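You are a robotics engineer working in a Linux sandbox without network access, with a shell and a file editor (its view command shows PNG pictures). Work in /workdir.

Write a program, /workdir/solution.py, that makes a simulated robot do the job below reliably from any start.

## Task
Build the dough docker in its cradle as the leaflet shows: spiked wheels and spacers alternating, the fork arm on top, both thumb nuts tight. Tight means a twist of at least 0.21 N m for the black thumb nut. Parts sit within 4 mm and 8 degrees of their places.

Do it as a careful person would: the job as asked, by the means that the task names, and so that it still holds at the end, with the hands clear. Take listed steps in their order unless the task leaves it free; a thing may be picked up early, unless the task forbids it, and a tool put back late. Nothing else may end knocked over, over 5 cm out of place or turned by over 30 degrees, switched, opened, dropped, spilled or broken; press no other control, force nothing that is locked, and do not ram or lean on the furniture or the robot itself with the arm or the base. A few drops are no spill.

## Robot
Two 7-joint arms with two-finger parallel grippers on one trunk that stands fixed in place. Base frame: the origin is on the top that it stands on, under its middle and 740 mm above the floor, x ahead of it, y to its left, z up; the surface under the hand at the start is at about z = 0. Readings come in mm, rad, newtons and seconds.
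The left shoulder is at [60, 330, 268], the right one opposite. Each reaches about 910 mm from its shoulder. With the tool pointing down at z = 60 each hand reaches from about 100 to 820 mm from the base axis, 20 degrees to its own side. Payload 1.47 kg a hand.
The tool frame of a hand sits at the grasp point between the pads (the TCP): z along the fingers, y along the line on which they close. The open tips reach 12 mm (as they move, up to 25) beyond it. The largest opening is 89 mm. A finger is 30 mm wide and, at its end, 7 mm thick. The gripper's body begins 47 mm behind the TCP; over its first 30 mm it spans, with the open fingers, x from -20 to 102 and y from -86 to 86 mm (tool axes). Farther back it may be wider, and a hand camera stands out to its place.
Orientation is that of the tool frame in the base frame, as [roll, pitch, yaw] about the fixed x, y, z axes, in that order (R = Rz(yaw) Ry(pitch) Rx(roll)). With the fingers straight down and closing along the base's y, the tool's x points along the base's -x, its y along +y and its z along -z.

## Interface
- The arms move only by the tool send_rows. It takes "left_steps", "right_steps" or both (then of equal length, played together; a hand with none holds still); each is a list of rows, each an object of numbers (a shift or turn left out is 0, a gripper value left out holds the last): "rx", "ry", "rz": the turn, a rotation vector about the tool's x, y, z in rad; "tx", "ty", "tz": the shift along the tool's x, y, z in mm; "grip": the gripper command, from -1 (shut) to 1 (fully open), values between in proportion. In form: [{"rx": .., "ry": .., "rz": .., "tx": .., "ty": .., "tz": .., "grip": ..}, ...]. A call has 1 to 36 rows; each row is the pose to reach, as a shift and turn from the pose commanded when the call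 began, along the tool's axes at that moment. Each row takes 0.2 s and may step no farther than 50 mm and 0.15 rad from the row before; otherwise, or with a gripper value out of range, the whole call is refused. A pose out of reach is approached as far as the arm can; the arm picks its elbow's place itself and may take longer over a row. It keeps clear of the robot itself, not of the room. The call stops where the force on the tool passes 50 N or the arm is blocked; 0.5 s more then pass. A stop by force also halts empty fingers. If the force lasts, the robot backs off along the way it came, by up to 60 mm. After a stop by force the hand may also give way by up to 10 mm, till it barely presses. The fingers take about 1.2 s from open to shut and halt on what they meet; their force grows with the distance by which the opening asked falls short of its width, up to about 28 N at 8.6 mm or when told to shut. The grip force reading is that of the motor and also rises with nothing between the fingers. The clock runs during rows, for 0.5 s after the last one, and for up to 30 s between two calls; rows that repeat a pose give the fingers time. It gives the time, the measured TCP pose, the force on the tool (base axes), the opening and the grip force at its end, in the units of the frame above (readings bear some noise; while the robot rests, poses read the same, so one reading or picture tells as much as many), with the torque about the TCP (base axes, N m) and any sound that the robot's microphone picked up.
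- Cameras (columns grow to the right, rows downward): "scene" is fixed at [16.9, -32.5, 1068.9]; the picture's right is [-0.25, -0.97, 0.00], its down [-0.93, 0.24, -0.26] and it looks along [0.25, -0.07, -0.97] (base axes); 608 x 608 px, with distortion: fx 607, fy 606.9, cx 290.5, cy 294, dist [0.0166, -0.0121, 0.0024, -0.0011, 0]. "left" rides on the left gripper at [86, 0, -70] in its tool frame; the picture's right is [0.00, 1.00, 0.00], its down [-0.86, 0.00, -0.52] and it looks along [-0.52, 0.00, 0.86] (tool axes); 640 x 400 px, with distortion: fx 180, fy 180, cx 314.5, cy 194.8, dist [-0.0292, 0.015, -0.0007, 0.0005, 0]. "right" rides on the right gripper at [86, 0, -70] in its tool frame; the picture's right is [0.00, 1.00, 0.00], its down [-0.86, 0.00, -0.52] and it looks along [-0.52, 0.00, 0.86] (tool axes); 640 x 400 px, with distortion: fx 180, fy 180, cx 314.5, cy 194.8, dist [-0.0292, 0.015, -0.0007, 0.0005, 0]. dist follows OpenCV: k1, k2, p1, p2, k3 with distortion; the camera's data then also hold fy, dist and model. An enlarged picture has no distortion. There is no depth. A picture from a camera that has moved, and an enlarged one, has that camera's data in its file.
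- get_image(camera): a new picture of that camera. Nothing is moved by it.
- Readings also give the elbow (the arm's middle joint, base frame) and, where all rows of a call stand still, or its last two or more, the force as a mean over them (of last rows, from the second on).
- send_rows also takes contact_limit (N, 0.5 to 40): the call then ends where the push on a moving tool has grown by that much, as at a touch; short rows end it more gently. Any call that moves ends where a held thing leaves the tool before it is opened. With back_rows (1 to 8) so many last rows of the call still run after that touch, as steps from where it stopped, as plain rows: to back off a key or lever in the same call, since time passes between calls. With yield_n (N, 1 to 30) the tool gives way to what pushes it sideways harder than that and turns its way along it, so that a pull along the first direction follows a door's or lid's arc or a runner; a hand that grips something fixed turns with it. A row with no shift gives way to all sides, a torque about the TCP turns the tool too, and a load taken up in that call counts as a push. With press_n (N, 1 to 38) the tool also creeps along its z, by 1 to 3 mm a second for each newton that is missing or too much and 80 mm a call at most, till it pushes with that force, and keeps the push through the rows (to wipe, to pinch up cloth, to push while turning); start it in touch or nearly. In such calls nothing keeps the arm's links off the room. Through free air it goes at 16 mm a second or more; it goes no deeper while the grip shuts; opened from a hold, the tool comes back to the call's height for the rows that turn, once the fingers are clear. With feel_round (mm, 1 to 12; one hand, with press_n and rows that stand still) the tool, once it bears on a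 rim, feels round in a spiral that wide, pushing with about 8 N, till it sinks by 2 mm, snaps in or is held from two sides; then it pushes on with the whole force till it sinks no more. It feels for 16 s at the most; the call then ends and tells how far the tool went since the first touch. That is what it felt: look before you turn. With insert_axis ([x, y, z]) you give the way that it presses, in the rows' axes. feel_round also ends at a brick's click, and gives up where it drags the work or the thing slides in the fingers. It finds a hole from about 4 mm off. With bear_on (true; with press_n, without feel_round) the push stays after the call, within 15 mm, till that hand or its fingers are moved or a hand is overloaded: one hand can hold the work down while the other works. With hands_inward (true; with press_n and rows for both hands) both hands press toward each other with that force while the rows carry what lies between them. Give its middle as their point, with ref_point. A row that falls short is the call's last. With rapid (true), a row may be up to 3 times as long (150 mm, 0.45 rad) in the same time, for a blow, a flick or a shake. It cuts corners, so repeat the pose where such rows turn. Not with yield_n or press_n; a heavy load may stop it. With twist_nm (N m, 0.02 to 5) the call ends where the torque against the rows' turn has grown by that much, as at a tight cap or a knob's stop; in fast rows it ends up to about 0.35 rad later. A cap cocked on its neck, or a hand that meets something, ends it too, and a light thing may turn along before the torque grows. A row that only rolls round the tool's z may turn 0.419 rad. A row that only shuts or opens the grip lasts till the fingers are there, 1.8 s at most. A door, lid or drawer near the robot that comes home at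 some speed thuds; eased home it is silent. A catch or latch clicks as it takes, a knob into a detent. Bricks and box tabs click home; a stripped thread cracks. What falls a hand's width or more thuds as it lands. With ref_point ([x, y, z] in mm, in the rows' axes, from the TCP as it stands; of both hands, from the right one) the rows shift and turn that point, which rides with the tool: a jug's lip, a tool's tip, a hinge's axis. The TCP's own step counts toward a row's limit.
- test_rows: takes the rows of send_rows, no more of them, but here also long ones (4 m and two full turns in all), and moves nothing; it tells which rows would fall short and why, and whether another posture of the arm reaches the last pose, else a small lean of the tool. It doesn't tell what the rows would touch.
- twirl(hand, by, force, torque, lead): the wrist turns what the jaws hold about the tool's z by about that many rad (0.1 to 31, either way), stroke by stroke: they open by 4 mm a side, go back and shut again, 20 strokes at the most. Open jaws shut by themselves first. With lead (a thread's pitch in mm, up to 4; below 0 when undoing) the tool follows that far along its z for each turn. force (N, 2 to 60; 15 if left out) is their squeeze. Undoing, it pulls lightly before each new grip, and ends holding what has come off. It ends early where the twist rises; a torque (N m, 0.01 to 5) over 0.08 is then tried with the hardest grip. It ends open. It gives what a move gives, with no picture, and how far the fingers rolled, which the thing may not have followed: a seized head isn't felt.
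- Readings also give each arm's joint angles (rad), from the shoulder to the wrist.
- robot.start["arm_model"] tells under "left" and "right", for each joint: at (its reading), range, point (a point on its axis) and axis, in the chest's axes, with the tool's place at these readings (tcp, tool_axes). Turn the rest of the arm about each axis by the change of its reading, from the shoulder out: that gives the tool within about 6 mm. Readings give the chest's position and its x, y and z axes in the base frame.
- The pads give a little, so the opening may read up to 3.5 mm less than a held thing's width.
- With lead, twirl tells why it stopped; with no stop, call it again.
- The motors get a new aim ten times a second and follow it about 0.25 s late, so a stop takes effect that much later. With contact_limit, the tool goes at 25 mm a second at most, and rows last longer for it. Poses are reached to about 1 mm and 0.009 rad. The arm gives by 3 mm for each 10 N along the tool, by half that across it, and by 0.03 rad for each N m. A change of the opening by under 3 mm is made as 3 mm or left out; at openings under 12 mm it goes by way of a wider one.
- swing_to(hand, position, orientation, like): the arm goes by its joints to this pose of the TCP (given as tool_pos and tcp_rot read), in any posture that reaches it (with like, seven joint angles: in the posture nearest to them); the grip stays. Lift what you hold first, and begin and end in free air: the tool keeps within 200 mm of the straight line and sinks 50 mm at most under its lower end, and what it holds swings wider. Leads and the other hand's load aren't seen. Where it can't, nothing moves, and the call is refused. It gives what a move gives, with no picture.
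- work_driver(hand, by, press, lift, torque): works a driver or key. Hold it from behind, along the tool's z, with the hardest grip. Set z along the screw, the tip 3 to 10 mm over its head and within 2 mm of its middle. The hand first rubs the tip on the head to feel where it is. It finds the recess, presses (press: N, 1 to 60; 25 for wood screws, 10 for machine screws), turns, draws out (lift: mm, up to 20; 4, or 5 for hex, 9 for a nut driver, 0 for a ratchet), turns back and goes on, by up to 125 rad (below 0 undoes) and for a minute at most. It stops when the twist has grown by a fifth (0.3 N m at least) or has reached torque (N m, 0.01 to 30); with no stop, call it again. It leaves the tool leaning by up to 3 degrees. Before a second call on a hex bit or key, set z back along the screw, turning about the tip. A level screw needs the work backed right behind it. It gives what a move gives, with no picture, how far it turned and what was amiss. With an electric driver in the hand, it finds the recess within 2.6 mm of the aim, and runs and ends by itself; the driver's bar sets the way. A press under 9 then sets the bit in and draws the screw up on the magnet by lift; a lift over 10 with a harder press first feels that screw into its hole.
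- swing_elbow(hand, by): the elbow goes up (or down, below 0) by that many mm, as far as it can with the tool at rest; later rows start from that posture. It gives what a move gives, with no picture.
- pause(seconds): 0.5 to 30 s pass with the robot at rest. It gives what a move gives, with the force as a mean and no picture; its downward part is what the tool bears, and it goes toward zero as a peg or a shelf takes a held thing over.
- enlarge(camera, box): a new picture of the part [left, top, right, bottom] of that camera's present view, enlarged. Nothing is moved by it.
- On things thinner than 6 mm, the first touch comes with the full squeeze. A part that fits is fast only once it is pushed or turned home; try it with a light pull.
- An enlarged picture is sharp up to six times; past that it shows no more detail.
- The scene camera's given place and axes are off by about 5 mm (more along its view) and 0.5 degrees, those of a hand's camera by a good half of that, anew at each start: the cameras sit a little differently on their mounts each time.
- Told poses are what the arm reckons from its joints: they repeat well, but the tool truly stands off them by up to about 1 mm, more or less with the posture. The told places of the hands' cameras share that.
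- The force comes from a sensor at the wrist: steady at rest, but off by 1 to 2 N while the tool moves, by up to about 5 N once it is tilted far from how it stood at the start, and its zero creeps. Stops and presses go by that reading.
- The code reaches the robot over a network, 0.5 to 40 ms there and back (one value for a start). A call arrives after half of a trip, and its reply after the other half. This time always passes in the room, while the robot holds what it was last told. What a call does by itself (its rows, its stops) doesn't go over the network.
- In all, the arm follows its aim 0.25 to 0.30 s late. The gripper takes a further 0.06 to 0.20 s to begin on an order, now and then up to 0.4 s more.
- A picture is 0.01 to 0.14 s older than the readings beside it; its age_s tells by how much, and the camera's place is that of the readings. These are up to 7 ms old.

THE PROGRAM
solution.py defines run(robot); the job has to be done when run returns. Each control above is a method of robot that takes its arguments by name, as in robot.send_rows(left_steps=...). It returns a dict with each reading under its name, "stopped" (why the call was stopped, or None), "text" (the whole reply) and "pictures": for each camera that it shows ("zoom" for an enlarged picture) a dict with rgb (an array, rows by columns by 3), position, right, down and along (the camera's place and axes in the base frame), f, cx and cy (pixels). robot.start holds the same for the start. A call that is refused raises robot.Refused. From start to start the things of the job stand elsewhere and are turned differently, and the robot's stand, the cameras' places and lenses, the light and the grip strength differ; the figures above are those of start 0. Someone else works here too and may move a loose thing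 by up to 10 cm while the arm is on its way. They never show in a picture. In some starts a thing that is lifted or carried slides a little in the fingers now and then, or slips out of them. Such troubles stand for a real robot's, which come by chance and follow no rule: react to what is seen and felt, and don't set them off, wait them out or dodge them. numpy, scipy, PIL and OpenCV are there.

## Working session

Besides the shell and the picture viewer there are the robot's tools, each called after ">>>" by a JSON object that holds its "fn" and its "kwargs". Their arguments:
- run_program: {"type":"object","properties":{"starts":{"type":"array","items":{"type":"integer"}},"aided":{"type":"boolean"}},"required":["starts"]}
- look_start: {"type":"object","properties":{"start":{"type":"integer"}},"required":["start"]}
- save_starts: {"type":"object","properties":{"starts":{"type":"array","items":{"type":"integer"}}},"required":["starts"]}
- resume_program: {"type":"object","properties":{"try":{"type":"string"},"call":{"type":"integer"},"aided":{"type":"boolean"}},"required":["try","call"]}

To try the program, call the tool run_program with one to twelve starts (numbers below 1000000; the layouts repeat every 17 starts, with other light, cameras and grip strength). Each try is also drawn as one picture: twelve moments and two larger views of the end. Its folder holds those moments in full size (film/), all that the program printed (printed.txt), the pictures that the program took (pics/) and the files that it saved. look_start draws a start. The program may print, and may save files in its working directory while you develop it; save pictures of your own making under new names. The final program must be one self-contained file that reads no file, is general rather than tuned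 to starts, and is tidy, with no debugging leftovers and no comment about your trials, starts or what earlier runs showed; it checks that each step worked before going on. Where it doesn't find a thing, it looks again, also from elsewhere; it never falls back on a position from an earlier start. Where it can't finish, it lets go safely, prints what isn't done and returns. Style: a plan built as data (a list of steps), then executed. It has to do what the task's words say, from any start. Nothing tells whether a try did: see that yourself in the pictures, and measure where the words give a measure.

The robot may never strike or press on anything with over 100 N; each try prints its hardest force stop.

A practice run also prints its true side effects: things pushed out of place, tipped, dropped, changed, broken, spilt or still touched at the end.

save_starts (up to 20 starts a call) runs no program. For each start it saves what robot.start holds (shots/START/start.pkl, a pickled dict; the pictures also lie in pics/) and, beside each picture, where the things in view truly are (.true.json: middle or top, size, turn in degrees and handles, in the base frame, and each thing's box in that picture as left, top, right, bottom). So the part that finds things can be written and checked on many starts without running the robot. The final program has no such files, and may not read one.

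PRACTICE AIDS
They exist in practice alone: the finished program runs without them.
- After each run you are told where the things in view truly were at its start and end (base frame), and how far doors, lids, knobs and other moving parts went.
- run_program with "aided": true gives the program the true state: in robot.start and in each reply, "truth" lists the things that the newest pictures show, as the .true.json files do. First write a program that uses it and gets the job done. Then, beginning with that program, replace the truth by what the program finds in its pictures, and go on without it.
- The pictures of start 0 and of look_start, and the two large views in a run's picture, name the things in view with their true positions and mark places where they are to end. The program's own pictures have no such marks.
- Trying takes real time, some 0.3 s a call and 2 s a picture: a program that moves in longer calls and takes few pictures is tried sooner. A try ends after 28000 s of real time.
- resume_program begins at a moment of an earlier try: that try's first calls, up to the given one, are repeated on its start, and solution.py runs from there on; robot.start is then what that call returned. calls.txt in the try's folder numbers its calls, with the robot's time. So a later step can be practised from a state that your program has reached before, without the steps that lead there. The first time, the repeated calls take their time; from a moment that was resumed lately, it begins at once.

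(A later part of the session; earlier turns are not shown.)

```bash
cd /workdir && cat src/a_base.py src/b_shapes.py src/c_parts.py src/d_view.py src/e_fit.py
```

```text
"""Builds the dough docker in its cradle: frame, wheels and spacers, fork arm, thumb nuts.

Lengths are in mm, angles in rad, poses are 4 x 4 matrices in the base frame.
"""
import contextlib
import copy
import functools
import itertools
import math
from dataclasses import dataclass

import cv2
import numpy as np
from scipy import ndimage
from scipy.spatial.transform import Rotation

# ---------------------------------------------------------------- geometry

UP = np.array([0.0, 0.0, 1.0])


class Trouble(Exception):
    """A step did not work out."""


class NoWay(Trouble):
    """An arm cannot get there, and has not tried to."""


def wrap(angle, period=2 * math.pi):
    return (angle + period / 2) % period - period / 2


def unit(vector):
    return vector / np.linalg.norm(vector, axis=-1, keepdims=True)


def pose(position=(0, 0, 0), turn=(0, 0, 0)):
    """A pose from a position and a rotation vector."""
    result = np.eye(4)
    result[:3, :3] = cv2.Rodrigues(np.array(turn, float))[0]
    result[:3, 3] = position
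    return result


def upright(position, yaw=0.0):
    return pose(position, (0, 0, yaw))


def shifted(frame, shift):
    result = frame.copy()
    result[:3, 3] += shift
    return result


def turn_of(frame):
    return Rotation.from_matrix(frame[:3, :3]).as_rotvec()


def yaw_of(frame):
    return math.atan2(frame[1, 0], frame[0, 0])


def tilt_of(frame):
    return math.acos(np.clip(frame[2, 2], -1, 1))


def apply(frame, points):
    return np.asarray(points, float) @ frame[:3, :3].T + frame[:3, 3]


def inverse(frame):
    return np.linalg.inv(frame)


def tool_pose(position, heading, lean=0.0):
    """Fingers down, the camera looking toward `heading`; a lean above 0 raises the camera."""
    return upright(position, heading) @ np.diag([-1.0, 1.0, -1.0, 1.0]) @ pose(turn=(0, lean, 0))


def heading_of(tool):
    return math.atan2(-tool[0, 1], tool[1, 1])


def twist_between(start, end):
    """The shift and the rotation vector that lead from one pose to another, in the first one's axes."""
    change = inverse(start) @ end
    return np.array([change[:3, 3], turn_of(change)])


def between(start, end, pace):
    """Poses along the straight way from one pose to another, at most `pace` mm apart."""
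    twist = twist_between(start, end)
    count = max(math.ceil(max(np.linalg.norm(twist, axis=1) * (1, 200)) / pace), 1)
    return [start @ pose(*twist * (index + 1) / count) for index in range(count)]


def level_distance(one, other):
    return math.hypot(one[0] - other[0], one[1] - other[1])


def grid(*axes):
    """All points of the lattice spanned by the given coordinates."""
    return np.stack(np.meshgrid(*axes, indexing="ij"), -1).reshape(-1, len(axes)).astype(float)


def compass(angles):
    angles = np.asarray(angles, float)
    return np.stack([np.cos(angles), np.sin(angles), np.zeros_like(angles)], -1)


# ---------------------------------------------------------------- solids and their edges

@dataclass
class Solid:
    """A box, or a cylinder about its z, given by its middle's pose and its half sizes."""
    frame: np.ndarray
    half: np.ndarray
    round: bool = False

    def at(self, frame):
        return Solid(frame @ self.frame, self.half, self.round)

    def local(self, points):
        return (points - self.frame[:3, 3]) @ self.frame[:3, :3]

    def distance(self, points):
        """The points' distances from the surface, below 0 inside."""
        local = np.abs(self.local(points))
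        if self.round:
            local = np.stack([np.hypot(local[..., 0], local[..., 1]), local[..., 2]], -1)
        over = local - self.half[-local.shape[-1]:]
        return np.linalg.norm(np.maximum(over, 0), axis=-1) + np.minimum(over.max(-1), 0)

    def hides(self, eye, points, swell):
        """Which points lie behind this solid, grown by `swell`, as seen from the eye."""
        start = self.local(eye)
        way = self.local(points) - start + 1e-9
        half = self.half + swell
        near, far = np.sort([(-half - start) / way, (half - start) / way], axis=0)
        enter, leave = np.maximum(near.max(-1), 0), np.minimum(far.min(-1), 1)
        if self.round:
            square = (way[:, :2] ** 2).sum(-1)
            middle = -(way[:, :2] @ start[:2]) / square
            spread = np.sqrt(np.maximum(middle ** 2 - (start[:2] @ start[:2] - half[0] ** 2) / square, 0))
            enter, leave = np.maximum(enter, middle - spread), np.minimum(leave, middle + spread)
        return enter < leave

    def skin(self, spacing):
        """Points spread over the surface."""
        counts = np.ceil(2 * self.half / spacing).astype(int) + 1
        points = grid(*(np.linspace(-1, 1, count) for count in counts))
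        points = points[np.abs(points).max(1) == 1]
        if self.round:
            points[:, :2] /= np.maximum(np.linalg.norm(points[:, :2], axis=1, keepdims=True), 1)
        return apply(self.frame, points * self.half)


def box(x, y, z):
    spans = np.sort(np.array([x, y, z], float))
    return Solid(pose(spans.mean(1)), (spans[:, 1] - spans[:, 0]) / 2)


def cylinder(radius, z, frame=np.eye(4)):
    return Solid(frame @ pose((0, 0, np.mean(z))), np.array([radius, radius, (z[1] - z[0]) / 2]), True)


def rod(start, end, radius):
    way = end - start
    turn = unit(np.cross(UP, way) + 1e-9) * math.acos(unit(way)[2])
    return cylinder(radius, (0, np.linalg.norm(way)), pose(start, turn))


def is_clear(points, solids, margin=0.3):
    """Whether all the points keep a margin from all the solids."""
    few = points[::max(len(points) // 400, 1)]
    middle = few.mean(0)
    radius = np.linalg.norm(few - middle, axis=1).max()
    return not any(solid.distance(middle) < radius + margin + 30 and solid.distance(few).min() < margin + 30
                   and solid.distance(points).min() < margin for solid in solids)


# A sample of an edge is a row of seven: a point, the edge's direction there and a radius. With a
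# radius the point lies on the axis of something round, whose outline shows that far beside it.

def ring(radius, z, count=24):
    angles = np.arange(count) * 2 * math.pi / count
    return np.column_stack([radius * compass(angles) + z * UP, compass(angles + math.pi / 2), np.zeros(count)])


def stroke(start, end, count, radii=(0, 0)):
    start, end = np.array(start, float), np.array(end, float)
    parts = (np.arange(count)[:, None] + 0.5) / count
    return np.column_stack([start + parts * (end - start), np.tile(unit(end - start), (count, 1)),
                            radii[0] + parts * (radii[1] - radii[0])])


def flanks(start, end, radii, count):
    return np.vstack([stroke(start, end, count, side * np.array(radii)) for side in (1, -1)])


def rectangle(x, y, z, counts):
    corners = [(x[0], y[0], z), (x[1], y[0], z), (x[1], y[1], z), (x[0], y[1], z)]
    return np.vstack([stroke(corners[side - 1], corners[side], counts[1 - side % 2]) for side in range(4)])


def placed(frame, *edges):
    edges = np.vstack(edges)
    return np.column_stack([apply(frame, edges[:, :3]), edges[:, 3:6] @ frame[:3, :3].T, edges[:, 6]])


# ---------------------------------------------------------------- the parts

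@dataclass(eq=False)
class Shape:
    """What a kind of thing looks like and how much room it takes, in its own frame."""
    name: str
    solids: list                # hide its own edges
    edges: np.ndarray
    count: int = 1
    rim: list = ()              # take up room as well
    holder: list = ()           # what it stands on at first
    period: float = 2 * math.pi  # it looks the same after this turn about z; 0 for any turn
    reversible: bool = False
    face: float = None          # the height of the edges that give it away from above
    tint: str = None            # the colour that gives it away
    floors: tuple = ()          # heights that it may rest on
    tilts: tuple = ()           # tilts, in degrees, that it may rest at
    width: float = 0.0          # between the jaws
    grip: np.ndarray = None     # the tool's axes in an upright grasp, at the point held
    styles: tuple = ((3.0, 0.0),)   # grasps to fit it with: how far the tips reach past that point, and the lean

    def __post_init__(self):
        self.bulk = [*self.solids, *self.rim]
        self.hull = np.vstack([solid.skin(max(solid.half) / 4) for solid in self.bulk])
        self.size = float(np.linalg.norm(self.hull, axis=1).max())
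        self.turns = np.arange(0, 2 * math.pi - 0.01, self.period or math.pi / 12)
        if self.grip is None:
            self.grip = tool_pose(0, 0.0)

    def foot(self, frame):
        """The height of its lowest point in that pose."""
        return float(apply(frame, self.hull)[:, 2].min())

    def gap(self, frame):
        """How far it hovers, in that pose, above the nearest of its floors."""
        return min((self.foot(frame) - floor for floor in self.floors), key=abs)


BOARD_TOP = 14.0
AXLE, POST = pose((-85, 0, 0)), pose((-25, 0, 0))
COLLAR_TOP, SHOULDER, STUD_TOP, HANDLE_HEIGHT = 11.0, 137.6, 154.6, 74.0
SEAT = pose((55, 0, 0))
POCKET_DEPTH = 8.0
LEAFLET = Solid(pose((258, 272, 113), (0, 0.53, 0)), np.array([15.0, 225, 155]))    # from the board's middle


def model_frame():
    handle = pose((0, 0, HANDLE_HEIGHT), (0, math.pi / 2, 0))
    solids = [box((-100, -10), (-13, 13), (0, 7.2)), cylinder(10.5, (0, COLLAR_TOP), AXLE),
              cylinder(13.5, (1, 96), handle), cylinder(9.5, (-3, 100), handle), cylinder(5, (-25, 0), handle)]
    edges = [rectangle((-99.5, -10.5), (-12.5, 12.5), 7.6, (10, 5)), placed(AXLE, ring(10.5, COLLAR_TOP, 16)),
             placed(handle, flanks((0, 0, 3), (0, 0, 94), (13.5, 13.5), 10), ring(13.5, 1, 16), ring(13.5, 96, 16))]
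    for column, radius in ((AXLE, 6.0), (POST, 7.0)):
        solids += [cylinder(radius, (0, SHOULDER - 1), column), cylinder(3, (SHOULDER - 1, STUD_TOP - 1), column)]
        edges.append(placed(column, flanks((0, 0, 15), (0, 0, 134), (radius, radius), 8), ring(2, STUD_TOP, 16),
                            flanks((0, 0, 140), (0, 0, 153), (3, 3), 3), ring(radius, SHOULDER - 1, 16),
                            ring(radius - 1, SHOULDER, 16)))
    stand = [box((-115, 90), (-80, 25), (-4, 0)), box((58, 78), (-14, 14), (0, 60))]
    studs = [cylinder(3.5, (SHOULDER - 1, STUD_TOP), column) for column in (AXLE, POST)]
    return Shape("frame", solids, np.vstack(edges), rim=studs, holder=stand, tint="blue", floors=(18, 23, BOARD_TOP),
                 width=27.0, grip=tool_pose((8, 0, 78), 0.0), styles=((13.0, 0.58), (13.0, 0.3), (13.0, 0.8)))


def model_cradle():
    """The cradle, with the middle of its pocket's floor as the origin."""
    rest = (112.3, 127.3)
    solids = [box((-90.2, 159.8), (-50, 50), (-9, 0)), box(rest, (-19.7, 19.7), (0, 60))]
    edges = [rectangle((-89.4, 159.0), (-49.2, 49.2), 0, (14, 7))]
    for side in (1, -1):
        solids += [box((-52, 52), (14 * side, 20 * side), (0, POCKET_DEPTH)),
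                   box((46 * side, 52 * side), (-20, 20), (0, POCKET_DEPTH)),
                   box(rest, (15 * side, 19.7 * side), (60, 74))]
        edges += [rectangle(rest, (15 * side, 19.7 * side), 74, (3, 1)),
                  *(stroke((x, 19.7 * side, 3), (x, 19.7 * side, 71), 6) for x in rest)]
    for length, width in ((51.9, 19.9), (46.0, 14.0)):
        edges += [rectangle((-length, length), (-width, width), z, (12, 6)) for z in (0, 7.8)]
    return Shape("cradle", solids, np.vstack(edges), face=7.8, floors=(BOARD_TOP,))


def model_wheel():
    spike = np.vstack([flanks((18.5, 0, 0), (26, 0, 0), (3.2, 2.3), 2), stroke((28.5, -1, 0), (28.5, 1, 0), 1)])
    edges = [ring(17, 4.3), ring(6.5, 4.3, 16), *(placed(upright(0, k * math.pi / 6), spike) for k in range(12))]
    peg = [box((-30, 30), (-30, 30), (-17, -13)), cylinder(10, (-13, -5)), cylinder(5.5, (-5, 5))]
    return Shape("spiked wheel", [cylinder(17, (-4.3, 4.3))], np.vstack(edges), 7,
                 rim=[cylinder(28.5, (-2, 2)), cylinder(16, (-5, 5))], holder=peg, period=math.pi / 6,
                 reversible=True, face=0.0, floors=(26, BOARD_TOP, 0), tilts=(15, 30, 50), width=54.7,
                 grip=tool_pose(0, math.pi / 12), styles=((5.0, 0.0), (3.0, 0.0)))


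def model_spacer():
    edges = [flanks((0, 0, -3.8), (0, 0, 3.8), (12.5, 12.5), 3)]
    for z in (3.8, -3.8):
        edges += [ring(12.5, z), ring(6.5, z, 16)]
    return Shape("spacer", [cylinder(12.5, (-3.8, 3.8))], np.vstack(edges), 6, rim=[cylinder(11.8, (-4.5, 4.5))],
                 period=0, reversible=True, tint="blue", floors=(BOARD_TOP, 0), tilts=(22, 45, 68, 90), width=25.0)


def model_fork():
    edges = [rectangle((-44.6, 44.6), (-12.6, 12.6), 3, (10, 4)),
             *(placed(pose((x, 0, 0)), ring(4, 3, 20)) for x in (-30, 30))]
    rails = [box((x - 3, x + 3), (-19, 19), (-11, -3)) for x in (-15, 15)]
    return Shape("fork arm", [box((-45, 45), (-13, 13), (-3, 3))], np.vstack(edges), holder=rails, period=math.pi,
                 reversible=True, face=3.0, floors=(26, BOARD_TOP, 0), tilts=(15, 30), width=26.0,
                 styles=((2.0, 0.0),))


def model_nut():
    edges = [ring(14.4, 9), ring(4, 9, 16), ring(14.8, -3.2), flanks((0, 0, -3), (0, 0, 8), (14.8, 14.8), 4),
             ring(6.8, -9, 16), flanks((0, 0, -9), (0, 0, -4), (7, 7), 2)]
    return Shape("thumb nut", [cylinder(14.4, (-3.2, 9)), cylinder(6.8, (-9, -3))], np.vstack(edges), 2, period=0,
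                 face=9.0, tint="dark", floors=(BOARD_TOP, 0), tilts=(22, 45, 68, 90, 120, 150, 180), width=30.0,
                 styles=((4.0, 0.0),))


def model_board():
    """The work board, with its top's middle as the origin; its holder is the room around it."""
    room = [box((-900, 900), (-1200, 1400), (-100, -BOARD_TOP)), box((-900, 900), (-900, -565), (-100, 1500)),
            box((365, 900), (-1200, 1400), (-100, 1500)), box((-300, 900), (817, 1400), (-100, 500)),
            cylinder(130, (-20, 30), pose((-15, 717, 0))), LEAFLET]
    return Shape("board", [box((-160, 160), (-440, 440), (-BOARD_TOP, 0))],
                 rectangle((-160, 160), (-440, 440), 0, (20, 50)), holder=room)


FRAME, CRADLE, WHEEL, SPACER, FORK, NUT, BOARD = (model() for model in (
    model_frame, model_cradle, model_wheel, model_spacer, model_fork, model_nut, model_board))


@dataclass(eq=False)
class Thing:
    """A thing whose pose is known."""
    shape: Shape
    frame: np.ndarray

    @property
    def position(self):
        return self.frame[:3, 3]

    @property
    def solids(self):
        return [solid.at(self.frame) for solid in self.shape.bulk]

    @property
    def hull(self):
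        return apply(self.frame, self.shape.hull)


# ---------------------------------------------------------------- pictures

FAINT_EDGE = 0.08


def camera_frame(picture):
    """The told pose of a picture's camera: x to the right, y down, z along its view."""
    result = np.eye(4)
    axes = np.column_stack([picture["right"], picture["down"], picture["along"]])
    result[:3, :3] = Rotation.from_matrix(axes).as_matrix()
< truncated lines 368-397 >
...      self.focal = np.array([picture["f"], picture.get("fy", picture["f"])])
        self.middle = np.array([picture["cx"], picture["cy"]])
        self.distortion = picture.get("dist")
        self.size = np.array(self.rgb.shape[1::-1])
        self.screens = list(screens)
        self.blurred, self.slants = {}, {}

    @property
    def eye(self):
        return self.frame[:3, 3]

    def project(self, points):
        local = (np.asarray(points, float) - self.eye) @ self.frame[:3, :3]
        flat = local[..., :2] / np.maximum(local[..., 2:], 1e-3)
        if self.distortion is not None:
            square = np.minimum((flat ** 2).sum(-1, keepdims=True), 5.0)
            flat = flat * (1 + self.distortion[0] * square + self.distortion[1] * square ** 2)
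        return self.middle + self.focal * flat

    def grain(self, point):
        """The size of a pixel at a point."""
        return max(float((point - self.eye) @ self.frame[:3, 2]), 1.0) / self.focal[0]

    def shows(self, points):
        pixels = self.project(points)
        seen = ((pixels > 3) & (pixels < self.size - 4)).all(-1)
        rays = unit(points - self.eye)
        for screen in self.screens:
            middle = screen.frame[:3, 3] - self.eye
            tangent = middle @ middle - screen.half @ screen.half
            near = seen & (rays @ middle > (math.sqrt(tangent) if tangent > 0 else -np.inf))
            if near.any():
                seen[near] = ~screen.hides(self.eye, points[near], 0.7)
        return seen

    def behind(self, screens):
        """The same view with more solids in front of the camera."""
        view = copy.copy(self)
        view.screens = self.screens + screens
        return view

    def blur(self, pixels):
        """The picture blurred by about that many pixels, and the exact number."""
        sigma = 2 ** (round(2 * math.log2(max(pixels, 0.7))) / 2)
        if sigma not in self.blurred:
            self.blurred[sigma] = cv2.GaussianBlur(self.rgb.astype(np.float32), (0, 0), sigma)
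        return self.blurred[sigma], sigma

    def onto(self, point, height):
        """Where the line of sight through a point meets a height."""
        return self.eye + (point - self.eye) * (height - self.eye[2]) / (point[2] - self.eye[2])

    def from_above(self, xs, ys, height):
        """The picture redrawn on a level lattice (rows along y), and where it is valid."""
        points = grid(xs, ys, [height])
        pixels = self.project(points).reshape(len(xs), len(ys), 2).transpose(1, 0, 2)
        return lookup(self.blur(0)[0], pixels), self.shows(points).reshape(len(xs), len(ys)).T

    def outline(self, shape, frame):
        """The visible edge points of a shape, and the way across the edge at each."""
        edges = placed(frame, shape.edges)
        across = np.cross(edges[:, 3:6], unit(edges[:, :3] - self.eye))
        seen = np.linalg.norm(across, axis=1) > 0.15
        across = unit(across + 1e-9)
        points = edges[:, :3] + across * edges[:, 6:]
        seen &= self.shows(points)
        for solid in shape.solids:
            seen &= ~solid.at(frame).hides(self.eye, points, -0.25)
        return points, across, seen

    def edges_near(self, points, across, reach):
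        """For each point, how far across the likeliest edge lies, and how clear it is from 0 to 1."""
        grain = self.grain(points.mean(0))
        step = max(reach / 8, grain / 2)
        image, sigma = self.blur(0.8 * step / grain)
        offsets = np.arange(-10, 11) * step
        profile = lookup(image, self.project(points[:, None] + across[:, None] * offsets[:, None]))
        slope = np.linalg.norm(profile[:, 2:] - profile[:, :-2], axis=-1)
        contrast = slope * (sigma + 0.5) * grain / step / (profile.mean((1, 2))[:, None] + 20)
        clear = (contrast ** 2 / (contrast ** 2 + FAINT_EDGE ** 2))[:, 1:-1]
        before, here, after = slope[:, :-2], slope[:, 1:-1], slope[:, 2:]
        peaks = (here > before) & (here >= after)
        where = offsets[2:-2] + step * (before - after) / np.minimum(2 * (before + after) - 4 * here, -1e-6)
        merit = peaks * clear * np.sqrt(here) * np.exp(-(offsets[2:-2] / (6 * step)) ** 2)
        best = np.arange(len(points)), merit.argmax(1)
        return (where * peaks)[best], (clear * peaks)[best]

    def agreement(self, shape, frame, shifts, scale):
        """For each shift of a shape, how well the picture's edges run along its outline, up to 1."""
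        points, across, seen = self.outline(shape, frame)
        if seen.sum() < 8:
            return np.zeros(len(shifts))
        points, along = points[seen], np.cross(unit(points - self.eye), across)[seen]
        image, sigma = self.blur(scale / self.grain(frame[:3, 3]))
        if sigma not in self.slants:
            self.slants[sigma] = slant_field(image, sigma)
        wanted = slant(self.project(points + 0.1 * along) - self.project(points))
        found = lookup(self.slants[sigma], self.project(points + shifts[:, None]))
        return np.einsum("spk,pk->s", found, wanted) / max(len(points), 0.3 * len(seen))


# ---------------------------------------------------------------- fitting shapes to pictures

# How far a pose may be off: along and about the thing's own x, y and z.
LYING = np.array([8, 8, 1.5, 0.01, 0.01, 0.2])
ANYHOW = np.array([8, 8, 8, 0.3, 0.3, 0.2])
SETTLED = np.array([3, 3, 0.4, 0.01, 0.01, 0.1])
HELD = np.array([3, 3, 3, 0.08, 0.08, 0.08])
BOARD_PLAY = np.array([15, 15, 0, 0, 0, 0.03])
CAMERA_PLAY = np.array([3, 3, 5, 0.006, 0.006, 0.006])

# The support that earns a closer look, that counts as seen, as clearly seen, and that leaves no doubt.
HINT, SURE, CLEAR, PLAIN = 0.4, 0.58, 0.72, 0.8
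FLAT = (0,)


def fit(shape, frame, views, spread, reach=3.0, camera_spread=np.zeros(6)):
    """Draws a shape onto the edges within reach in the views. With a camera spread it also moves
    their cameras, all by the same step. Returns the shape's pose and that step."""
    scale = np.r_[spread, camera_spread]
    moved, mend = np.zeros(12), np.eye(4)
    for reach in np.r_[np.geomspace(reach, 0.6, 2 + round(2 * math.log2(reach / 0.6))), 0.6]:
        slopes, offsets, weights, tolerances = [], [], [], []
        for view in views:
            points, across, seen = view.outline(shape, frame)
            if seen.sum() < 8:
                continue
            points, across = points[seen], across[seen]
            offset, clear = view.edges_near(points, across, reach)
            twists = []
            for origin in (frame, view.frame):
                normal = across @ origin[:3, :3]
                twists.append(np.hstack([normal, np.cross(apply(inverse(origin), points), normal)]))
            slopes.append(np.hstack([twists[0], -twists[1]]) * scale)
            offsets.append(offset)
            noise = 0.05 + 0.1 * reach + 0.5 * view.grain(frame[:3, 3])
            weights.append(clear / noise ** 2 * min(1, 25 / len(points)))
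            tolerances.append(np.full(len(points), 1.5 * noise + 0.1 * reach))
        if not slopes:
            break
        slopes, offsets, weights, tolerances = map(np.concatenate, (slopes, offsets, weights, tolerances))
        step = np.zeros(12)
        for leniency in (3, 2, 1, 1):
            weighed = slopes.T * weights / (1 + ((offsets - slopes @ step) / (leniency * tolerances)) ** 2) ** 2
            step = np.linalg.solve(weighed @ slopes + np.eye(12), weighed @ offsets - moved)
        moved += step
        own, camera = (pose(*twist) for twist in (step * scale).reshape(2, 2, 3))
        frame, mend = frame @ own, mend @ camera
        for view in views:
            view.frame = view.frame @ camera
    return frame, mend


def support(shape, frame, views):
    """The share of a shape's outline that lies on clear edges which run its way, from 0 to 1."""
    shares = []
    for view in views:
        points, across, seen = view.outline(shape, frame)
        if seen.sum() >= 8:
            offset, clear = view.edges_near(points[seen], across[seen], 0.6)
            grain = view.grain(frame[:3, 3])
            close = np.mean(clear * np.exp(-(offset / (0.35 + grain)) ** 2))
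            along = view.agreement(shape, frame, np.zeros((1, 3)), 0.3)[0]
            shares.append(math.sqrt(max(close * along, 0)))
    return float(np.mean(shares)) if shares else 0.0


def settle_on(shape, guess, view):
    """The support and the pose of a held shape that is about where it is guessed to be."""
    frame = fit(shape, guess, [view], HELD, reach=2.0)[0]
    return support(shape, frame, [view]), frame


def best_match(shape, guesses, shifts, views, spread, tries=4):
    """Tries each guessed pose at each shift and fits the likeliest. Returns support and pose."""
    ranked = []
    for guess in guesses:
        scores = sum(view.agreement(shape, guess, shifts, 1.0) for view in views)
        ranked.append((scores.max(), shifted(guess, shifts[scores.argmax()])))
    ranked.sort(key=lambda entry: -entry[0])
    fitted = [fit(shape, guess, views, spread)[0] for _, guess in ranked[:tries]]
    return max(((support(shape, frame, views), frame) for frame in fitted), key=lambda entry: entry[0])


def level_shifts(radius):
    steps = np.arange(-radius, radius + 0.1, 1.5)
    return grid(steps, steps, [0])


def stances(shape, spot, view, tilts):
    """Poses in which a shape may rest on the view's line of sight through a spot, turned about like it."""
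    yaws = (-0.09, 0, 0.09) if shape.period and tilts == FLAT else (0,)
    for tilt, yaw, floor in itertools.product(np.radians(tilts), yaws, shape.floors):
        for bearing in np.arange(12 if 0 < tilt < 3 else 1) * math.pi / 6:
            frame = pose(turn=tilt * compass(bearing)) @ upright(0, yaw_of(spot) + yaw)
            yield shifted(frame, view.onto(spot[:3, 3], floor - shape.foot(frame)))


def recognise(shape, spot, views, radius=7.5, flat_only=False):
    """The pose of a shape near a spot, lying flat or else in any way, with its support."""
    shifts = level_shifts(radius)
    best = best_match(shape, stances(shape, spot, views[0], FLAT), shifts, views, LYING * (1, 1, 3, 2, 2, 1))
    if best[0] < PLAIN and shape.tilts and not flat_only:
        tilted = best_match(shape, stances(shape, spot, views[0], shape.tilts), shifts, views, ANYHOW, 6)
        if tilted[0] > best[0] + 0.03:
            return tilted
    return best


def outline_spots(shape, view, xs, ys):
    """Poses where the picture, seen from above, has edges like those of the shape's face."""
    height = shape.floors[0] - shape.foot(np.eye(4))
    image, valid = view.from_above(xs, ys, height + shape.face)
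    field = (slant_field(cv2.GaussianBlur(image, (0, 0), 0.8), 1.2) * valid[..., None]).astype(np.float32)
    edges = shape.edges[np.abs(shape.edges[:, 2] - shape.face) < 0.5]
    edges[:, :3] += np.cross(edges[:, 3:6], UP) * edges[:, 6:]
    pitch = xs[1] - xs[0]
    half = math.ceil(np.linalg.norm(edges[:, :2], axis=1).max() / pitch) + 1
    field = np.pad(field, ((half, half), (half, half), (0, 0)))
    span = min(shape.period, math.pi)
    yaws = np.linspace(0, span, max(math.ceil(span * half / 3), 1), endpoint=False)
    best, best_yaw = np.zeros(valid.shape), np.zeros(valid.shape)
    for yaw in yaws:
        turned = placed(upright(0, yaw), edges)
        pattern = np.zeros((2 * half + 1, 2 * half + 1, 2), np.float32)
        columns, rows = np.round(turned[:, :2] / pitch).astype(int).T + half
        np.add.at(pattern, (rows, columns), slant(turned[:, 3:5]) / len(edges))
        score = cv2.matchTemplate(field, pattern, cv2.TM_CCORR)
        best_yaw[score > best] = yaw
        best = np.maximum(best, score)
    rows, columns = np.nonzero((best == ndimage.maximum_filter(best, 25)) & (best > 0.4))
    order = np.argsort(-best[rows, columns])[:shape.count + 4]
    return [upright((xs[column], ys[row], height), best_yaw[row, column] + turn)
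            for row, column in zip(rows[order], columns[order]) for turn in (0, math.pi)[:1 + (shape.period > span)]]


def blueness(rgb):
    return (rgb[..., 2] - rgb[..., 0]) / (rgb[..., 2] + rgb[..., 0] + 20)


def tint_spots(shape, view, xs, ys):
    """Poses where the picture has a patch of the shape's colour and of about its size."""
    height = 18 + HANDLE_HEIGHT if shape is FRAME else BOARD_TOP + 11
    image, valid = view.from_above(xs, ys, height)
    if shape.tint == "blue":
        mask = blueness(image) > 0.17
    else:
        red = image[..., 0].astype(np.uint8)
        mask = red < 0.72 * cv2.medianBlur(red, 71)
    mask = ndimage.binary_opening(ndimage.binary_fill_holes(mask & valid), iterations=2)
    labels, count = ndimage.label(mask)
    spots = []
    for index in range(1, count + 1):
        rows, columns = np.nonzero(labels == index)
        points = np.column_stack([xs[columns], ys[rows], np.full(len(rows), height)])
        area = len(points) * (xs[1] - xs[0]) ** 2
        if shape is FRAME and area > 1500:
            long_way = np.linalg.eigh(np.cov(points[:, :2].T))[1][:, 1]
            for turn in (0, math.pi):
                yaw = math.atan2(long_way[1], long_way[0]) + turn
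                spots.append(upright(points.mean(0), yaw) @ pose((-48.5, 0, -HANDLE_HEIGHT)))
        elif shape is not FRAME and 120 < area < 2000:
            spots.append(pose(points.mean(0)))
    return spots


def spots(shape, view, area):
    """Poses worth trying for a shape in the part of the picture that shows an area."""
    xs, ys = (np.arange(values.min(), values.max(), 1.2) for values in area.T[:2])
    return ((outline_spots(shape, view, xs, ys) if shape.face is not None else [])
            + (tint_spots(shape, view, xs, ys) if shape.tint else []))


def board_pose(views):
    """The pose of the board-sized rectangle that holds the most brown, or None if there is too little."""
    pitch = 5.0
    xs, ys, offsets = np.arange(0, 800, pitch), np.arange(-1000, 1000, pitch), np.arange(-550, 551, pitch)
    brown = np.zeros((len(ys), len(xs)), np.float32)
    for view in views:
        image, valid = view.from_above(xs, ys, BOARD_TOP)
        redness = (image[..., 0] - image[..., 1]) / (image[..., 0] + image[..., 1] + 10)
        if valid.any():
            brown[valid & (redness > np.percentile(redness[valid], 30) + 0.04)] = 1
    options = []
    for yaw in np.radians(np.arange(-30, 31, 1.5)):
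        outside = BOARD.solids[0].at(upright(0, yaw)).distance(grid(offsets, offsets, [-1]))
        pattern = (2.0 * (outside < 0) - (outside < 40)).reshape(len(offsets), -1).T
        score = cv2.filter2D(brown, -1, pattern / (outside < 0).sum(), borderType=cv2.BORDER_CONSTANT)
        row, column = np.unravel_index(score.argmax(), score.shape)
        options.append((score.max(), upright((xs[column], ys[row], BOARD_TOP), yaw)))
    score, frame = max(options, key=lambda option: option[0])
    return fit(BOARD, frame, views, BOARD_PLAY, reach=25)[0] if score > 0.3 else None
```

```bash
cd /workdir && cat src/f_arm.py src/g_pilot.py
```

```text
# ---------------------------------------------------------------- the arms

FULL_OPENING = 88.8
FINGER_HALF_WIDTH = 15.0
ROOMY, TIGHT = 5.0, 1.5
KEEP_OUT = 72.0     # the radius of a link, with the distance that the robot keeps from it
SWIVELS = (0.25, -0.25, 0.5, -0.5, 0.8, -0.8)


def tip_reach(opening):
    """How far the finger tips stand beyond the TCP; they swing on links 55 mm long."""
    return math.sqrt(55.0 ** 2 - (opening / 2 - 8.9) ** 2) - 30.0


def hand_solids(opening, spare=0.0):
    """The gripper in the tool frame. `spare` widens the fingers, and the rest by three times as much."""
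    tip, inner, wide = tip_reach(opening), opening / 2, 3 * spare
    solids = [box((-24 - wide, 24 + wide), (-52 - wide, 52 + wide), (-100, -47 + wide))]
    for side in (1, -1):
        for half_width, thickness, z in ((FINGER_HALF_WIDTH, 7, (-38, 0)), (10, 13, (-45, -15)),
                                         (16, 17, (-75, -38)), (10, 42 + spare, (-95, -48))):
            solids.append(box((-half_width - spare, half_width + spare),
                              (side * inner, side * (inner + thickness + spare)), tip + np.array(z)))
    return solids


@functools.lru_cache(None)
def hand_cloud(opening, spare=TIGHT):
    """Points on the gripper, its camera and its flange, with some room to spare."""
    behind = [box((-45, 45), (-60, 60), (-200, -100)), box((-65, -25), (-26, 26), (-128, -70)),
              box((25, 80), (-15, 15), (-140, -85)), box((62, 103), (-28, 28), (-110, -61))]
    return np.vstack([solid.skin(6) for solid in hand_solids(opening, spare)]
                     + [Solid(solid.frame, solid.half + 2 * spare).skin(8) for solid in behind])


def wrap_wrist(joints):
    return np.r_[joints[:4], wrap(joints[4:])]


class Kinematics:
    """One arm's chain of joints, from the robot's own arm model."""

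    def __init__(self, model, chest):
        self.rest = np.array(model["at"])
        self.limits = np.array(model["range"])
        self.points = np.array(model["point"]) + chest
        self.axes = unit(np.array(model["axis"]))
        self.tool = pose(np.array(model["tcp"]) + chest, turn_of(np.array(model["tool_axes"]).T))
        self.shoulder = self.points[0]

    def forward(self, joints):
        """The tool's pose, and a point on each joint's axis with that axis."""
        chain, points, axes = np.eye(4), [], []
        for point, axis, angle in zip(self.points, self.axes, joints - self.rest):
            points.append(apply(chain, point))
            axes.append(chain[:3, :3] @ axis)
            link = pose(turn=axis * angle)
            link[:3, 3] = point - link[:3, :3] @ point
            chain = chain @ link
        return chain @ self.tool, np.array(points), np.array(axes)

    def steer(self, joints, target, free=1.0):
        """The posture for a tool pose that takes the least turning of the free joints, or None."""
        for _ in range(15):
            tool, points, axes = self.forward(joints)
            spin = cv2.Rodrigues(target[:3, :3] @ tool[:3, :3].T)[0].ravel()
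            error = np.r_[(target[:3, 3] - tool[:3, 3]) / 300, spin]
            if np.abs(error).max() < 5e-4:
                return joints
            jacobian = np.vstack([np.cross(axes, tool[:3, 3] - points).T / 300, axes.T]) * free
            step = free * (jacobian.T @ np.linalg.solve(jacobian @ jacobian.T + 1e-5 * np.eye(6), error))
            joints = joints + step * min(1.0, 0.5 / np.abs(step).max())
        return None

    def postures(self, target):
        """Postures for a tool pose: with the elbow up, then with it swung ever farther to either side."""
        reach = target[:3, 3] - 247 * target[:3, 2] - self.shoulder
        if np.linalg.norm(reach) > 730:
            return
        plain = np.array([math.atan2(reach[1], reach[0]) * np.sign(self.axes[0, 2]), 0, 0, 2.0, 0, 1.2, 0])
        tool, _, axes = self.forward(plain)
        plain[6] = yaw_of(inverse(tool) @ target) * np.sign(axes[6] @ tool[:3, 2])
        plain = self.steer(plain, target, free=np.arange(7) != 2)
        if plain is None:
            return
        yield wrap_wrist(plain)
        wrist = self.forward(plain)[1][5] - self.shoulder
        axis = unit(np.array([math.hypot(*wrist[:2]), 0, wrist[2]]))
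        for swivel in SWIVELS:
            upper_arm = Rotation.from_rotvec(swivel * axis) * Rotation.from_rotvec((0, plain[1], 0))
            angles = upper_arm.as_euler("ZYZ")
            if abs(angles[2]) > math.pi / 2:
                angles = wrap(angles * (1, -1, 1) + (math.pi, 0, math.pi))
            joints = self.steer(np.r_[plain[0] + angles[0], angles[1:], plain[3:]], target, free=(0.2,) * 3 + (1,) * 4)
            if joints is not None:
                yield wrap_wrist(joints)

    def leeway(self, joints):
        """How far a posture is from the joints' ends, from a stretched elbow and from a straight wrist."""
        if joints is None:
            return -math.inf
        return min(*(joints - self.limits[:, 0]), *(self.limits[:, 1] - joints), joints[3] - 0.55, abs(joints[5]) + 0.1)

    def trace(self, joints, start, end, slack):
        """The posture after a straight move, or None if the move would leave the arm no leeway."""
        slack = min(slack, self.leeway(joints) - 0.005)
        for target in between(start, end, 35):
            joints, before = self.steer(joints, target), joints
            if self.leeway(joints) < slack or np.abs(joints - before).max() > 0.45:
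                return None
        return joints

    def spine(self, joints):
        """The shoulder, the elbow, the wrist and the flange."""
        tool, points, _ = self.forward(joints)
        return np.array([points[1], points[3], points[5], apply(tool, (0, 0, -200))])


class Arm:
    """One arm with its gripper and its camera."""

    def __init__(self, robot, readings, name):
        self.robot, self.readings, self.name = robot, readings, name
        self.kinematics = Kinematics(robot.start["arm_model"][name], np.array(robot.start["chest position"]))
        self.lens = robot.start["pictures"][name]
        self.mount = inverse(self.tool) @ camera_frame(self.lens)
        self.mend = np.eye(4)       # the camera's true pose in its told frame
        self.aim = self.tool        # the pose last commanded
        self.load = None            # the thing held, posed in the tool frame
        self.way_out = UP           # the direction in which the hand came down
        self.parking = self.folded(0.7)

    def folded(self, bearing):
        """A drawn-in posture, turned outward by an angle."""
        outward = np.sign(self.kinematics.shoulder[1] * self.kinematics.axes[0, 2])
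        return np.array([bearing * outward, -0.85, 0.0, 2.25, 0.0, 1.74, 0.0])

    def read(self, what):
        return np.array(self.readings[f"{self.name}_{what}"], float)

    @property
    def tool(self):
        return pose(self.read("tool_pos"), Rotation.from_euler("xyz", self.read("tcp_rot")).as_rotvec())

    @property
    def joints(self):
        return self.read("joint angles")

    @property
    def roll(self):
        """How far the last joint is turned from its middle, about the tool's z."""
        tool, _, axes = self.kinematics.forward(self.joints)
        return self.joints[6] * np.sign(axes[6] @ tool[:3, 2])

    @property
    def opening(self):
        return float(np.clip(self.read("grip_width"), 0, FULL_OPENING))

    @property
    def cloud(self):
        """Points on the hand and on what it holds, in the tool frame."""
        return np.vstack([hand_cloud(round(self.opening)), *([self.load.hull] if self.load else [])])

    @property
    def parked(self):
        return np.abs(self.joints - self.parking).max() < 0.3

    def housing(self, joints):
        """The room that the robot keeps free round the shoulder's motor, which stands out to the inner side."""
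        _, points, axes = self.kinematics.forward(joints)
        side = axes[1] * np.sign(axes[0, 2])
        upper_arm = axes[2] * np.sign(axes[2] @ (points[3] - points[1]))
        return [rod(points[1], points[1] + 146 * side, KEEP_OUT),
                rod(points[1] + 75 * side, points[1] + 75 * side + 150 * upper_arm, KEEP_OUT)]

    def solids(self, joints):
        """The room that the robot keeps free round the arm in a posture."""
        spine, tool = self.kinematics.spine(joints), self.kinematics.forward(joints)[0]
        return [*(rod(start, end, KEEP_OUT) for start, end in zip(spine, spine[1:])), *self.housing(joints),
                box((-85, 128), (-108, 108), (-200, 45)).at(tool)]

    def call(self, control, aim=None, **arguments):
        """Works a control that moves the arm, takes in the readings, and tells why it stopped, if it did."""
        try:
            reply = getattr(self.robot, control)(**arguments)
        except self.robot.Refused as refusal:
            raise NoWay(f"the {self.name} arm refused: {refusal}") from refusal
        self.readings.update(reply)
        self.aim = self.tool
        if self.load and self.opening < self.load.shape.width - 8:
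            name, self.load = self.load.shape.name, None
            raise Trouble(f"the {name} slipped out of the fingers")
        if aim is not None and not reply["stopped"]:
            if (np.linalg.norm(twist_between(aim, self.aim), axis=1) > (5, 0.04)).any():
                raise Trouble(f"the {self.name} hand fell short of its aim")
            self.aim = aim
        return reply["stopped"]

    def send(self, rows, aim, **options):
        return self.call("send_rows", aim, **{f"{self.name}_steps": rows}, **options)

    def can_reach(self, target):
        return self.kinematics.trace(self.joints, self.aim, target, 0.04) is not None

    def line(self, target, pace=25.0, **options):
        """Moves straight to a pose, by about `pace` mm a row; tells why it stopped early, if it did."""
        if not self.can_reach(target):
            raise NoWay(f"the {self.name} arm cannot follow a straight line there")
        count = min(len(between(self.aim, target, pace)), 36)
        twist = twist_between(self.aim, target).ravel()
        rows = [dict(zip(("tx", "ty", "tz", "rx", "ry", "rz"), (twist * (row + 1) / count).tolist()))
                for row in range(count)]
        if level_distance(np.abs(target[:3, 3]), np.abs(self.kinematics.shoulder)) < 270:
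            verdict = self.robot.test_rows(**{f"{self.name}_steps": rows})["text"]
            if "short" in verdict:
                raise NoWay(verdict)
        start, way = self.aim, target[:3, 3] - self.aim[:3, 3]
        stopped = self.send(rows, target, **options)
        if stopped:
            share = (self.tool[:3, 3] - start[:3, 3]) @ way / max(way @ way, 1e-6)
            self.aim = start @ pose(*twist.reshape(2, 3) * share)
        return stopped

    def glide(self, target):
        """Moves straight through what should be free air, ready to stop at a touch."""
        if self.line(target, 10.0, contact_limit=7.0):
            raise Trouble(f"the {self.name} hand met something on its way")

    def swing(self, joints, target=None):
        target = self.kinematics.forward(joints)[0] if target is None else target
        orientation = Rotation.from_matrix(target[:3, :3]).as_euler("xyz")
        stopped = self.call("swing_to", target, hand=self.name, position=target[:3, 3].tolist(),
                            orientation=orientation.tolist(), like=joints.tolist())
        if stopped:
            raise Trouble(f"the {self.name} arm was stopped: {stopped}")

    def open_to(self, opening):
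        self.load = None
        if abs(opening - self.opening) > 2:
            self.send([{"grip": float(np.clip(2 * opening / FULL_OPENING - 1, -1, 1))}], self.aim)

    def wide_view(self, tool):
        """What the camera would take in with the tool at that pose."""
        view = View(self.lens, screens=[solid.at(tool) for solid in hand_solids(self.opening)])
        view.frame = tool @ self.mount @ self.mend
        return view

    def look(self, points):
        """An enlarged picture that holds the given points."""
        wide = self.wide_view(self.tool)
        pixels = wide.project(points)
        low = np.clip(np.floor(pixels.min(0)), 0, wide.size - 16)
        high = np.clip(np.ceil(pixels.max(0)), low + 16, wide.size)
        reply = self.robot.enlarge(camera=self.name, box=[int(edge) for edge in (*low, *high)])
        return View(reply["pictures"]["zoom"], self.mend, wide.screens)


# ---------------------------------------------------------------- what stands where

class Bench:
    """The things found so far, and what stands fixed around them."""

    def __init__(self, start, arms):
        self.arms = arms
        self.board = None
        self.things = []
        self.built = []         # what is joined to the frame, posed in the frame's axes
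        self.holders = []
        scene_camera = box((-35, 35), (-35, 35), (-60, 5)).at(camera_frame(start["pictures"]["scene"]))
        self.rig = [cylinder(60, (0, 1100)), scene_camera]
        for arm in arms:
            foot = pose(arm.kinematics.shoulder * (1, 1, 0))
            self.rig += [cylinder(84.5, (0, 105), foot), cylinder(KEEP_OUT, (0, 340), foot)]

    def all_of(self, shape):
        return [thing for thing in self.things if thing.shape is shape]

    def the(self, shape):
        if not self.all_of(shape):
            raise Trouble(f"the {shape.name} is not to be seen")
        return self.all_of(shape)[0]

    def missing(self, shape):
        held = [arm.load for arm in self.arms if arm.load]
        return shape.count - sum(thing.shape is shape for thing in self.things + self.built + held)

    def add(self, thing):
        self.things.append(thing)
        shape = thing.shape
        if abs(shape.foot(thing.frame) - shape.floors[0]) < 3:
            self.holders += [solid.at(thing.frame) for solid in shape.holder]

    def solids(self, *spared):
        """The room taken by the robot's stand and by all things but the spared ones."""
        joined = [Thing(part.shape, frame.frame @ part.frame) for frame in self.all_of(FRAME) for part in self.built]
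        return self.rig + [solid for thing in self.things + joined if thing not in spared for solid in thing.solids]

    def screens(self, *spared):
        """What may stand between a camera and a thing."""
        return [LEAFLET.at(self.board)] + self.solids(*spared)

    def obstacles(self, *spared):
        return [solid.at(self.board) for solid in BOARD.solids + BOARD.holder] + self.holders + self.solids(*spared)


# ---------------------------------------------------------------- getting about

CRUISE = 228.0      # the hand travels above this, clear of the finished docker
JAW_PLAY = 12.0
ELBOW_ROOM = 65.0


@dataclass
class Route:
    """A way down to a goal: straight from the top, then plumb for the last `rise` mm."""
    joints: np.ndarray
    top: np.ndarray
    goal: np.ndarray
    way_out: np.ndarray
    rise: float


class Pilot:
    """Moves the arms about without touching anything; one works while the other is parked."""

    def __init__(self, bench):
        self.bench, self.arms = bench, bench.arms

    def other(self, arm):
        return next(other for other in self.arms if other is not arm)

    def obstacles(self, arm, *spared):
        other = self.other(arm)
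        return self.bench.obstacles(*spared) + other.solids(other.parking)

    @staticmethod
    def elbow_room(arm, joints, obstacles):
        """How far the middle lines of the forearm and the wrist keep from the obstacles."""
        elbow, wrist, flange = arm.kinematics.spine(joints)[1:]
        points = np.vstack([np.linspace(elbow, wrist, 9), np.linspace(wrist, flange, 3)])
        return min(solid.distance(points).min() for solid in obstacles)

    def is_roomy(self, arm, joints, obstacles):
        hand = apply(arm.kinematics.forward(joints)[0], arm.cloud[::5])
        return self.elbow_room(arm, joints, obstacles) > ELBOW_ROOM and is_clear(hand, arm.housing(joints))

    def choose_parking(self):
        """Turns each arm's parking posture as far outward as the room allows."""
        obstacles = self.bench.obstacles()
        for arm, bearing in itertools.product(self.arms, np.arange(0.0, 0.75, 0.1)):
            joints = arm.folded(bearing)
            hand = apply(arm.kinematics.forward(joints)[0], hand_cloud(FULL_OPENING))
            if bearing == 0 or is_clear(hand, obstacles, 25) and self.elbow_room(arm, joints, obstacles) > 90:
                arm.parking = joints

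    def postures(self, arm, tool, obstacles):
        for joints in arm.kinematics.postures(tool):
            if arm.kinematics.leeway(joints) > 0.12 and self.is_roomy(arm, joints, obstacles):
                yield joints

    def descent(self, arm, stops, obstacles):
        """The posture at the first stop that leaves the most leeway on the way through the others, or None."""
        kinematics, best, best_leeway = arm.kinematics, None, 0.0
        for start in self.postures(arm, stops[0], obstacles):
            joints, leeway = start, kinematics.leeway(start)
            for here, there in zip(stops, stops[1:]):
                joints = None if joints is None else kinematics.trace(joints, here, there, 0.08)
                leeway = min(leeway, kinematics.leeway(joints))
            if leeway > best_leeway + 0.04 and self.is_roomy(arm, joints, obstacles):
                best, best_leeway = start, leeway
            if best_leeway > 0.35:
                break
        return best

    def route(self, arm, goal, load, spare, rise=25.0, spared=()):
        """A route on which the hand, open or shut on a load, gets to a pose and away again, or None."""
        obstacles = [solid for solid in self.obstacles(arm, *spared)
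                     if solid.frame[2, 3] > CRUISE or solid.distance(goal[:3, 3]) < 300 or solid.half.max() > 150]
        hand = np.vstack([hand_cloud(load.shape.width + play, spare) for play in (0, JAW_PLAY)])
        near = shifted(goal, rise * UP)
        if not all(is_clear(apply(tool, hand), obstacles) for tool in between(near, goal, 12)[::-1]):
            return None
        climb, cloud = max(CRUISE - apply(near, hand)[:, 2].min(), 30), np.vstack([hand, load.hull])
        for way_out in (UP, -goal[:3, 2])[:1 if goal[2, 2] < -0.99 else 2]:
            top = shifted(near, way_out * climb / way_out[2])
            joints = self.descent(arm, (top, near, goal), obstacles)
            if joints is not None and all(is_clear(apply(tool, cloud), obstacles) for tool in between(near, top, 20)):
                return Route(joints, top, goal, way_out, rise)
        return None

    def swing_clear(self, arm, start, end):
        other = self.other(arm)
        obstacles = self.bench.obstacles() + other.solids(other.joints)
        hand, cloud = hand_cloud(round(arm.opening))[::5], arm.cloud[::3]
        least = min(ELBOW_ROOM, self.elbow_room(arm, start, obstacles)) - 3
        for joints in np.linspace(start, end, 3 + int(np.abs(end - start).max() / 0.12))[1:-1]:
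            tool = arm.kinematics.forward(joints)[0]
            if not (apply(tool, hand)[:, 2].min() > CRUISE - 30 and is_clear(apply(tool, cloud), obstacles, 4)
                    and self.elbow_room(arm, joints, obstacles) > least):
                return False
        return True

    def swing(self, arm, joints, target=None):
        """Swings an arm to a posture, directly or by way of higher ones."""
        def raised(posture):
            return posture - (0, 0.3, 0, 0, 0, -0.3, 0)

        ends = arm.joints, joints
        drawn_in = [np.r_[posture[0], arm.parking[1:6], posture[6]] for posture in ends]
        for stops in ([], [raised(np.mean(ends, axis=0))], [*map(raised, ends)], drawn_in, [arm.parking]):
            way = [arm.joints, *stops, joints]
            if all(self.swing_clear(arm, start, end) for start, end in zip(way, way[1:])):
                with contextlib.suppress(NoWay):
                    for stop in stops:
                        arm.swing(stop)
                    arm.swing(joints, target)
                    return
        raise NoWay(f"the {arm.name} arm has no clear way there")

    def climb(self, arm, ways, most, move):
        """Moves the hand toward cruising height by the first of the ways that the arm can follow."""
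        height = CRUISE - apply(arm.aim, hand_cloud(round(arm.opening)))[:, 2].min()
        if height < 8:
            return
        for way in ways:
            with contextlib.suppress(NoWay):
                if move(shifted(arm.aim, way * min(height, most) / way[2])):
                    raise Trouble(f"the {arm.name} hand is held back")
                return
        raise NoWay(f"the {arm.name} hand has no way up")

    def rise(self, arm):
        """Takes the hand up to cruising height: plumb at first, then the way it came down."""
        inward = unit((arm.kinematics.shoulder - arm.aim[:3, 3]) * (1, 1, 0))
        ways = [UP, *(UP + 0.4 * inward @ upright(0, k * math.pi / 2)[:3, :3] for k in (0, 2, 1, 3))]
        self.climb(arm, ways, 25.0, arm.glide)
        self.climb(arm, [arm.way_out, *ways], math.inf, arm.line)
        arm.way_out = UP

    def park(self, arm):
        if not arm.parked:
            self.rise(arm)
            self.swing(arm, arm.parking)

    def travel(self, arm, joints, target, way_out=UP):
        self.park(self.other(arm))
        self.rise(arm)
        self.swing(arm, joints, target)
        arm.way_out = way_out

    def go_and_see(self, points, screens, arms, eyes=(), heading=None, height=255.0):
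        """Takes a camera to where it sees the points well, from another side than the given eyes do.
        Returns its arm, or None if there is no such place."""
        middle = points.mean(0)
        points = points[::max(len(points) // 60, 1)]
        screens = [solid for solid in screens if solid.distance(middle) < 350]
        options = []
        for arm, bearing, (ahead, aside) in itertools.product(
                arms, np.arange(12) * math.pi / 6 + (heading or 0.0),
                ((110, 0), (40, 0), (170, 0), (90, 110), (90, -110), (230, 0))):
            tool = tool_pose(apply(upright(middle * (1, 1, 0), bearing), (86 - ahead, aside, height)), bearing)
            distance = level_distance(tool[:3, 3], arm.kinematics.shoulder)
            if not 165 < distance < 690 or tool[0, 3] < 100:
                continue
            view = arm.wide_view(tool).behind(screens)
            likeness = max((unit(eye - middle) @ unit(view.eye - middle) for eye in eyes), default=0.0)
            turn = abs(wrap(bearing - (heading_of(arm.tool) if heading is None else heading)))
            options.append((10 * (1 - view.shows(points).mean()) + 20 * max(likeness - 0.84, 0)
                            + np.linalg.norm(view.eye - middle) / 60 + distance / 400 + arm.parked
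                            + 3 * bool(arm.load) + turn * (0.15 if heading is None else 2), arm, tool))
        for _, arm, tool in sorted(options, key=lambda option: option[0]):
            obstacles = self.obstacles(arm)
            if is_clear(apply(tool, arm.cloud), obstacles, 15):
                for joints in self.postures(arm, tool, obstacles):
                    with contextlib.suppress(NoWay):
                        self.travel(arm, joints, tool)
                        return arm
        return None
```

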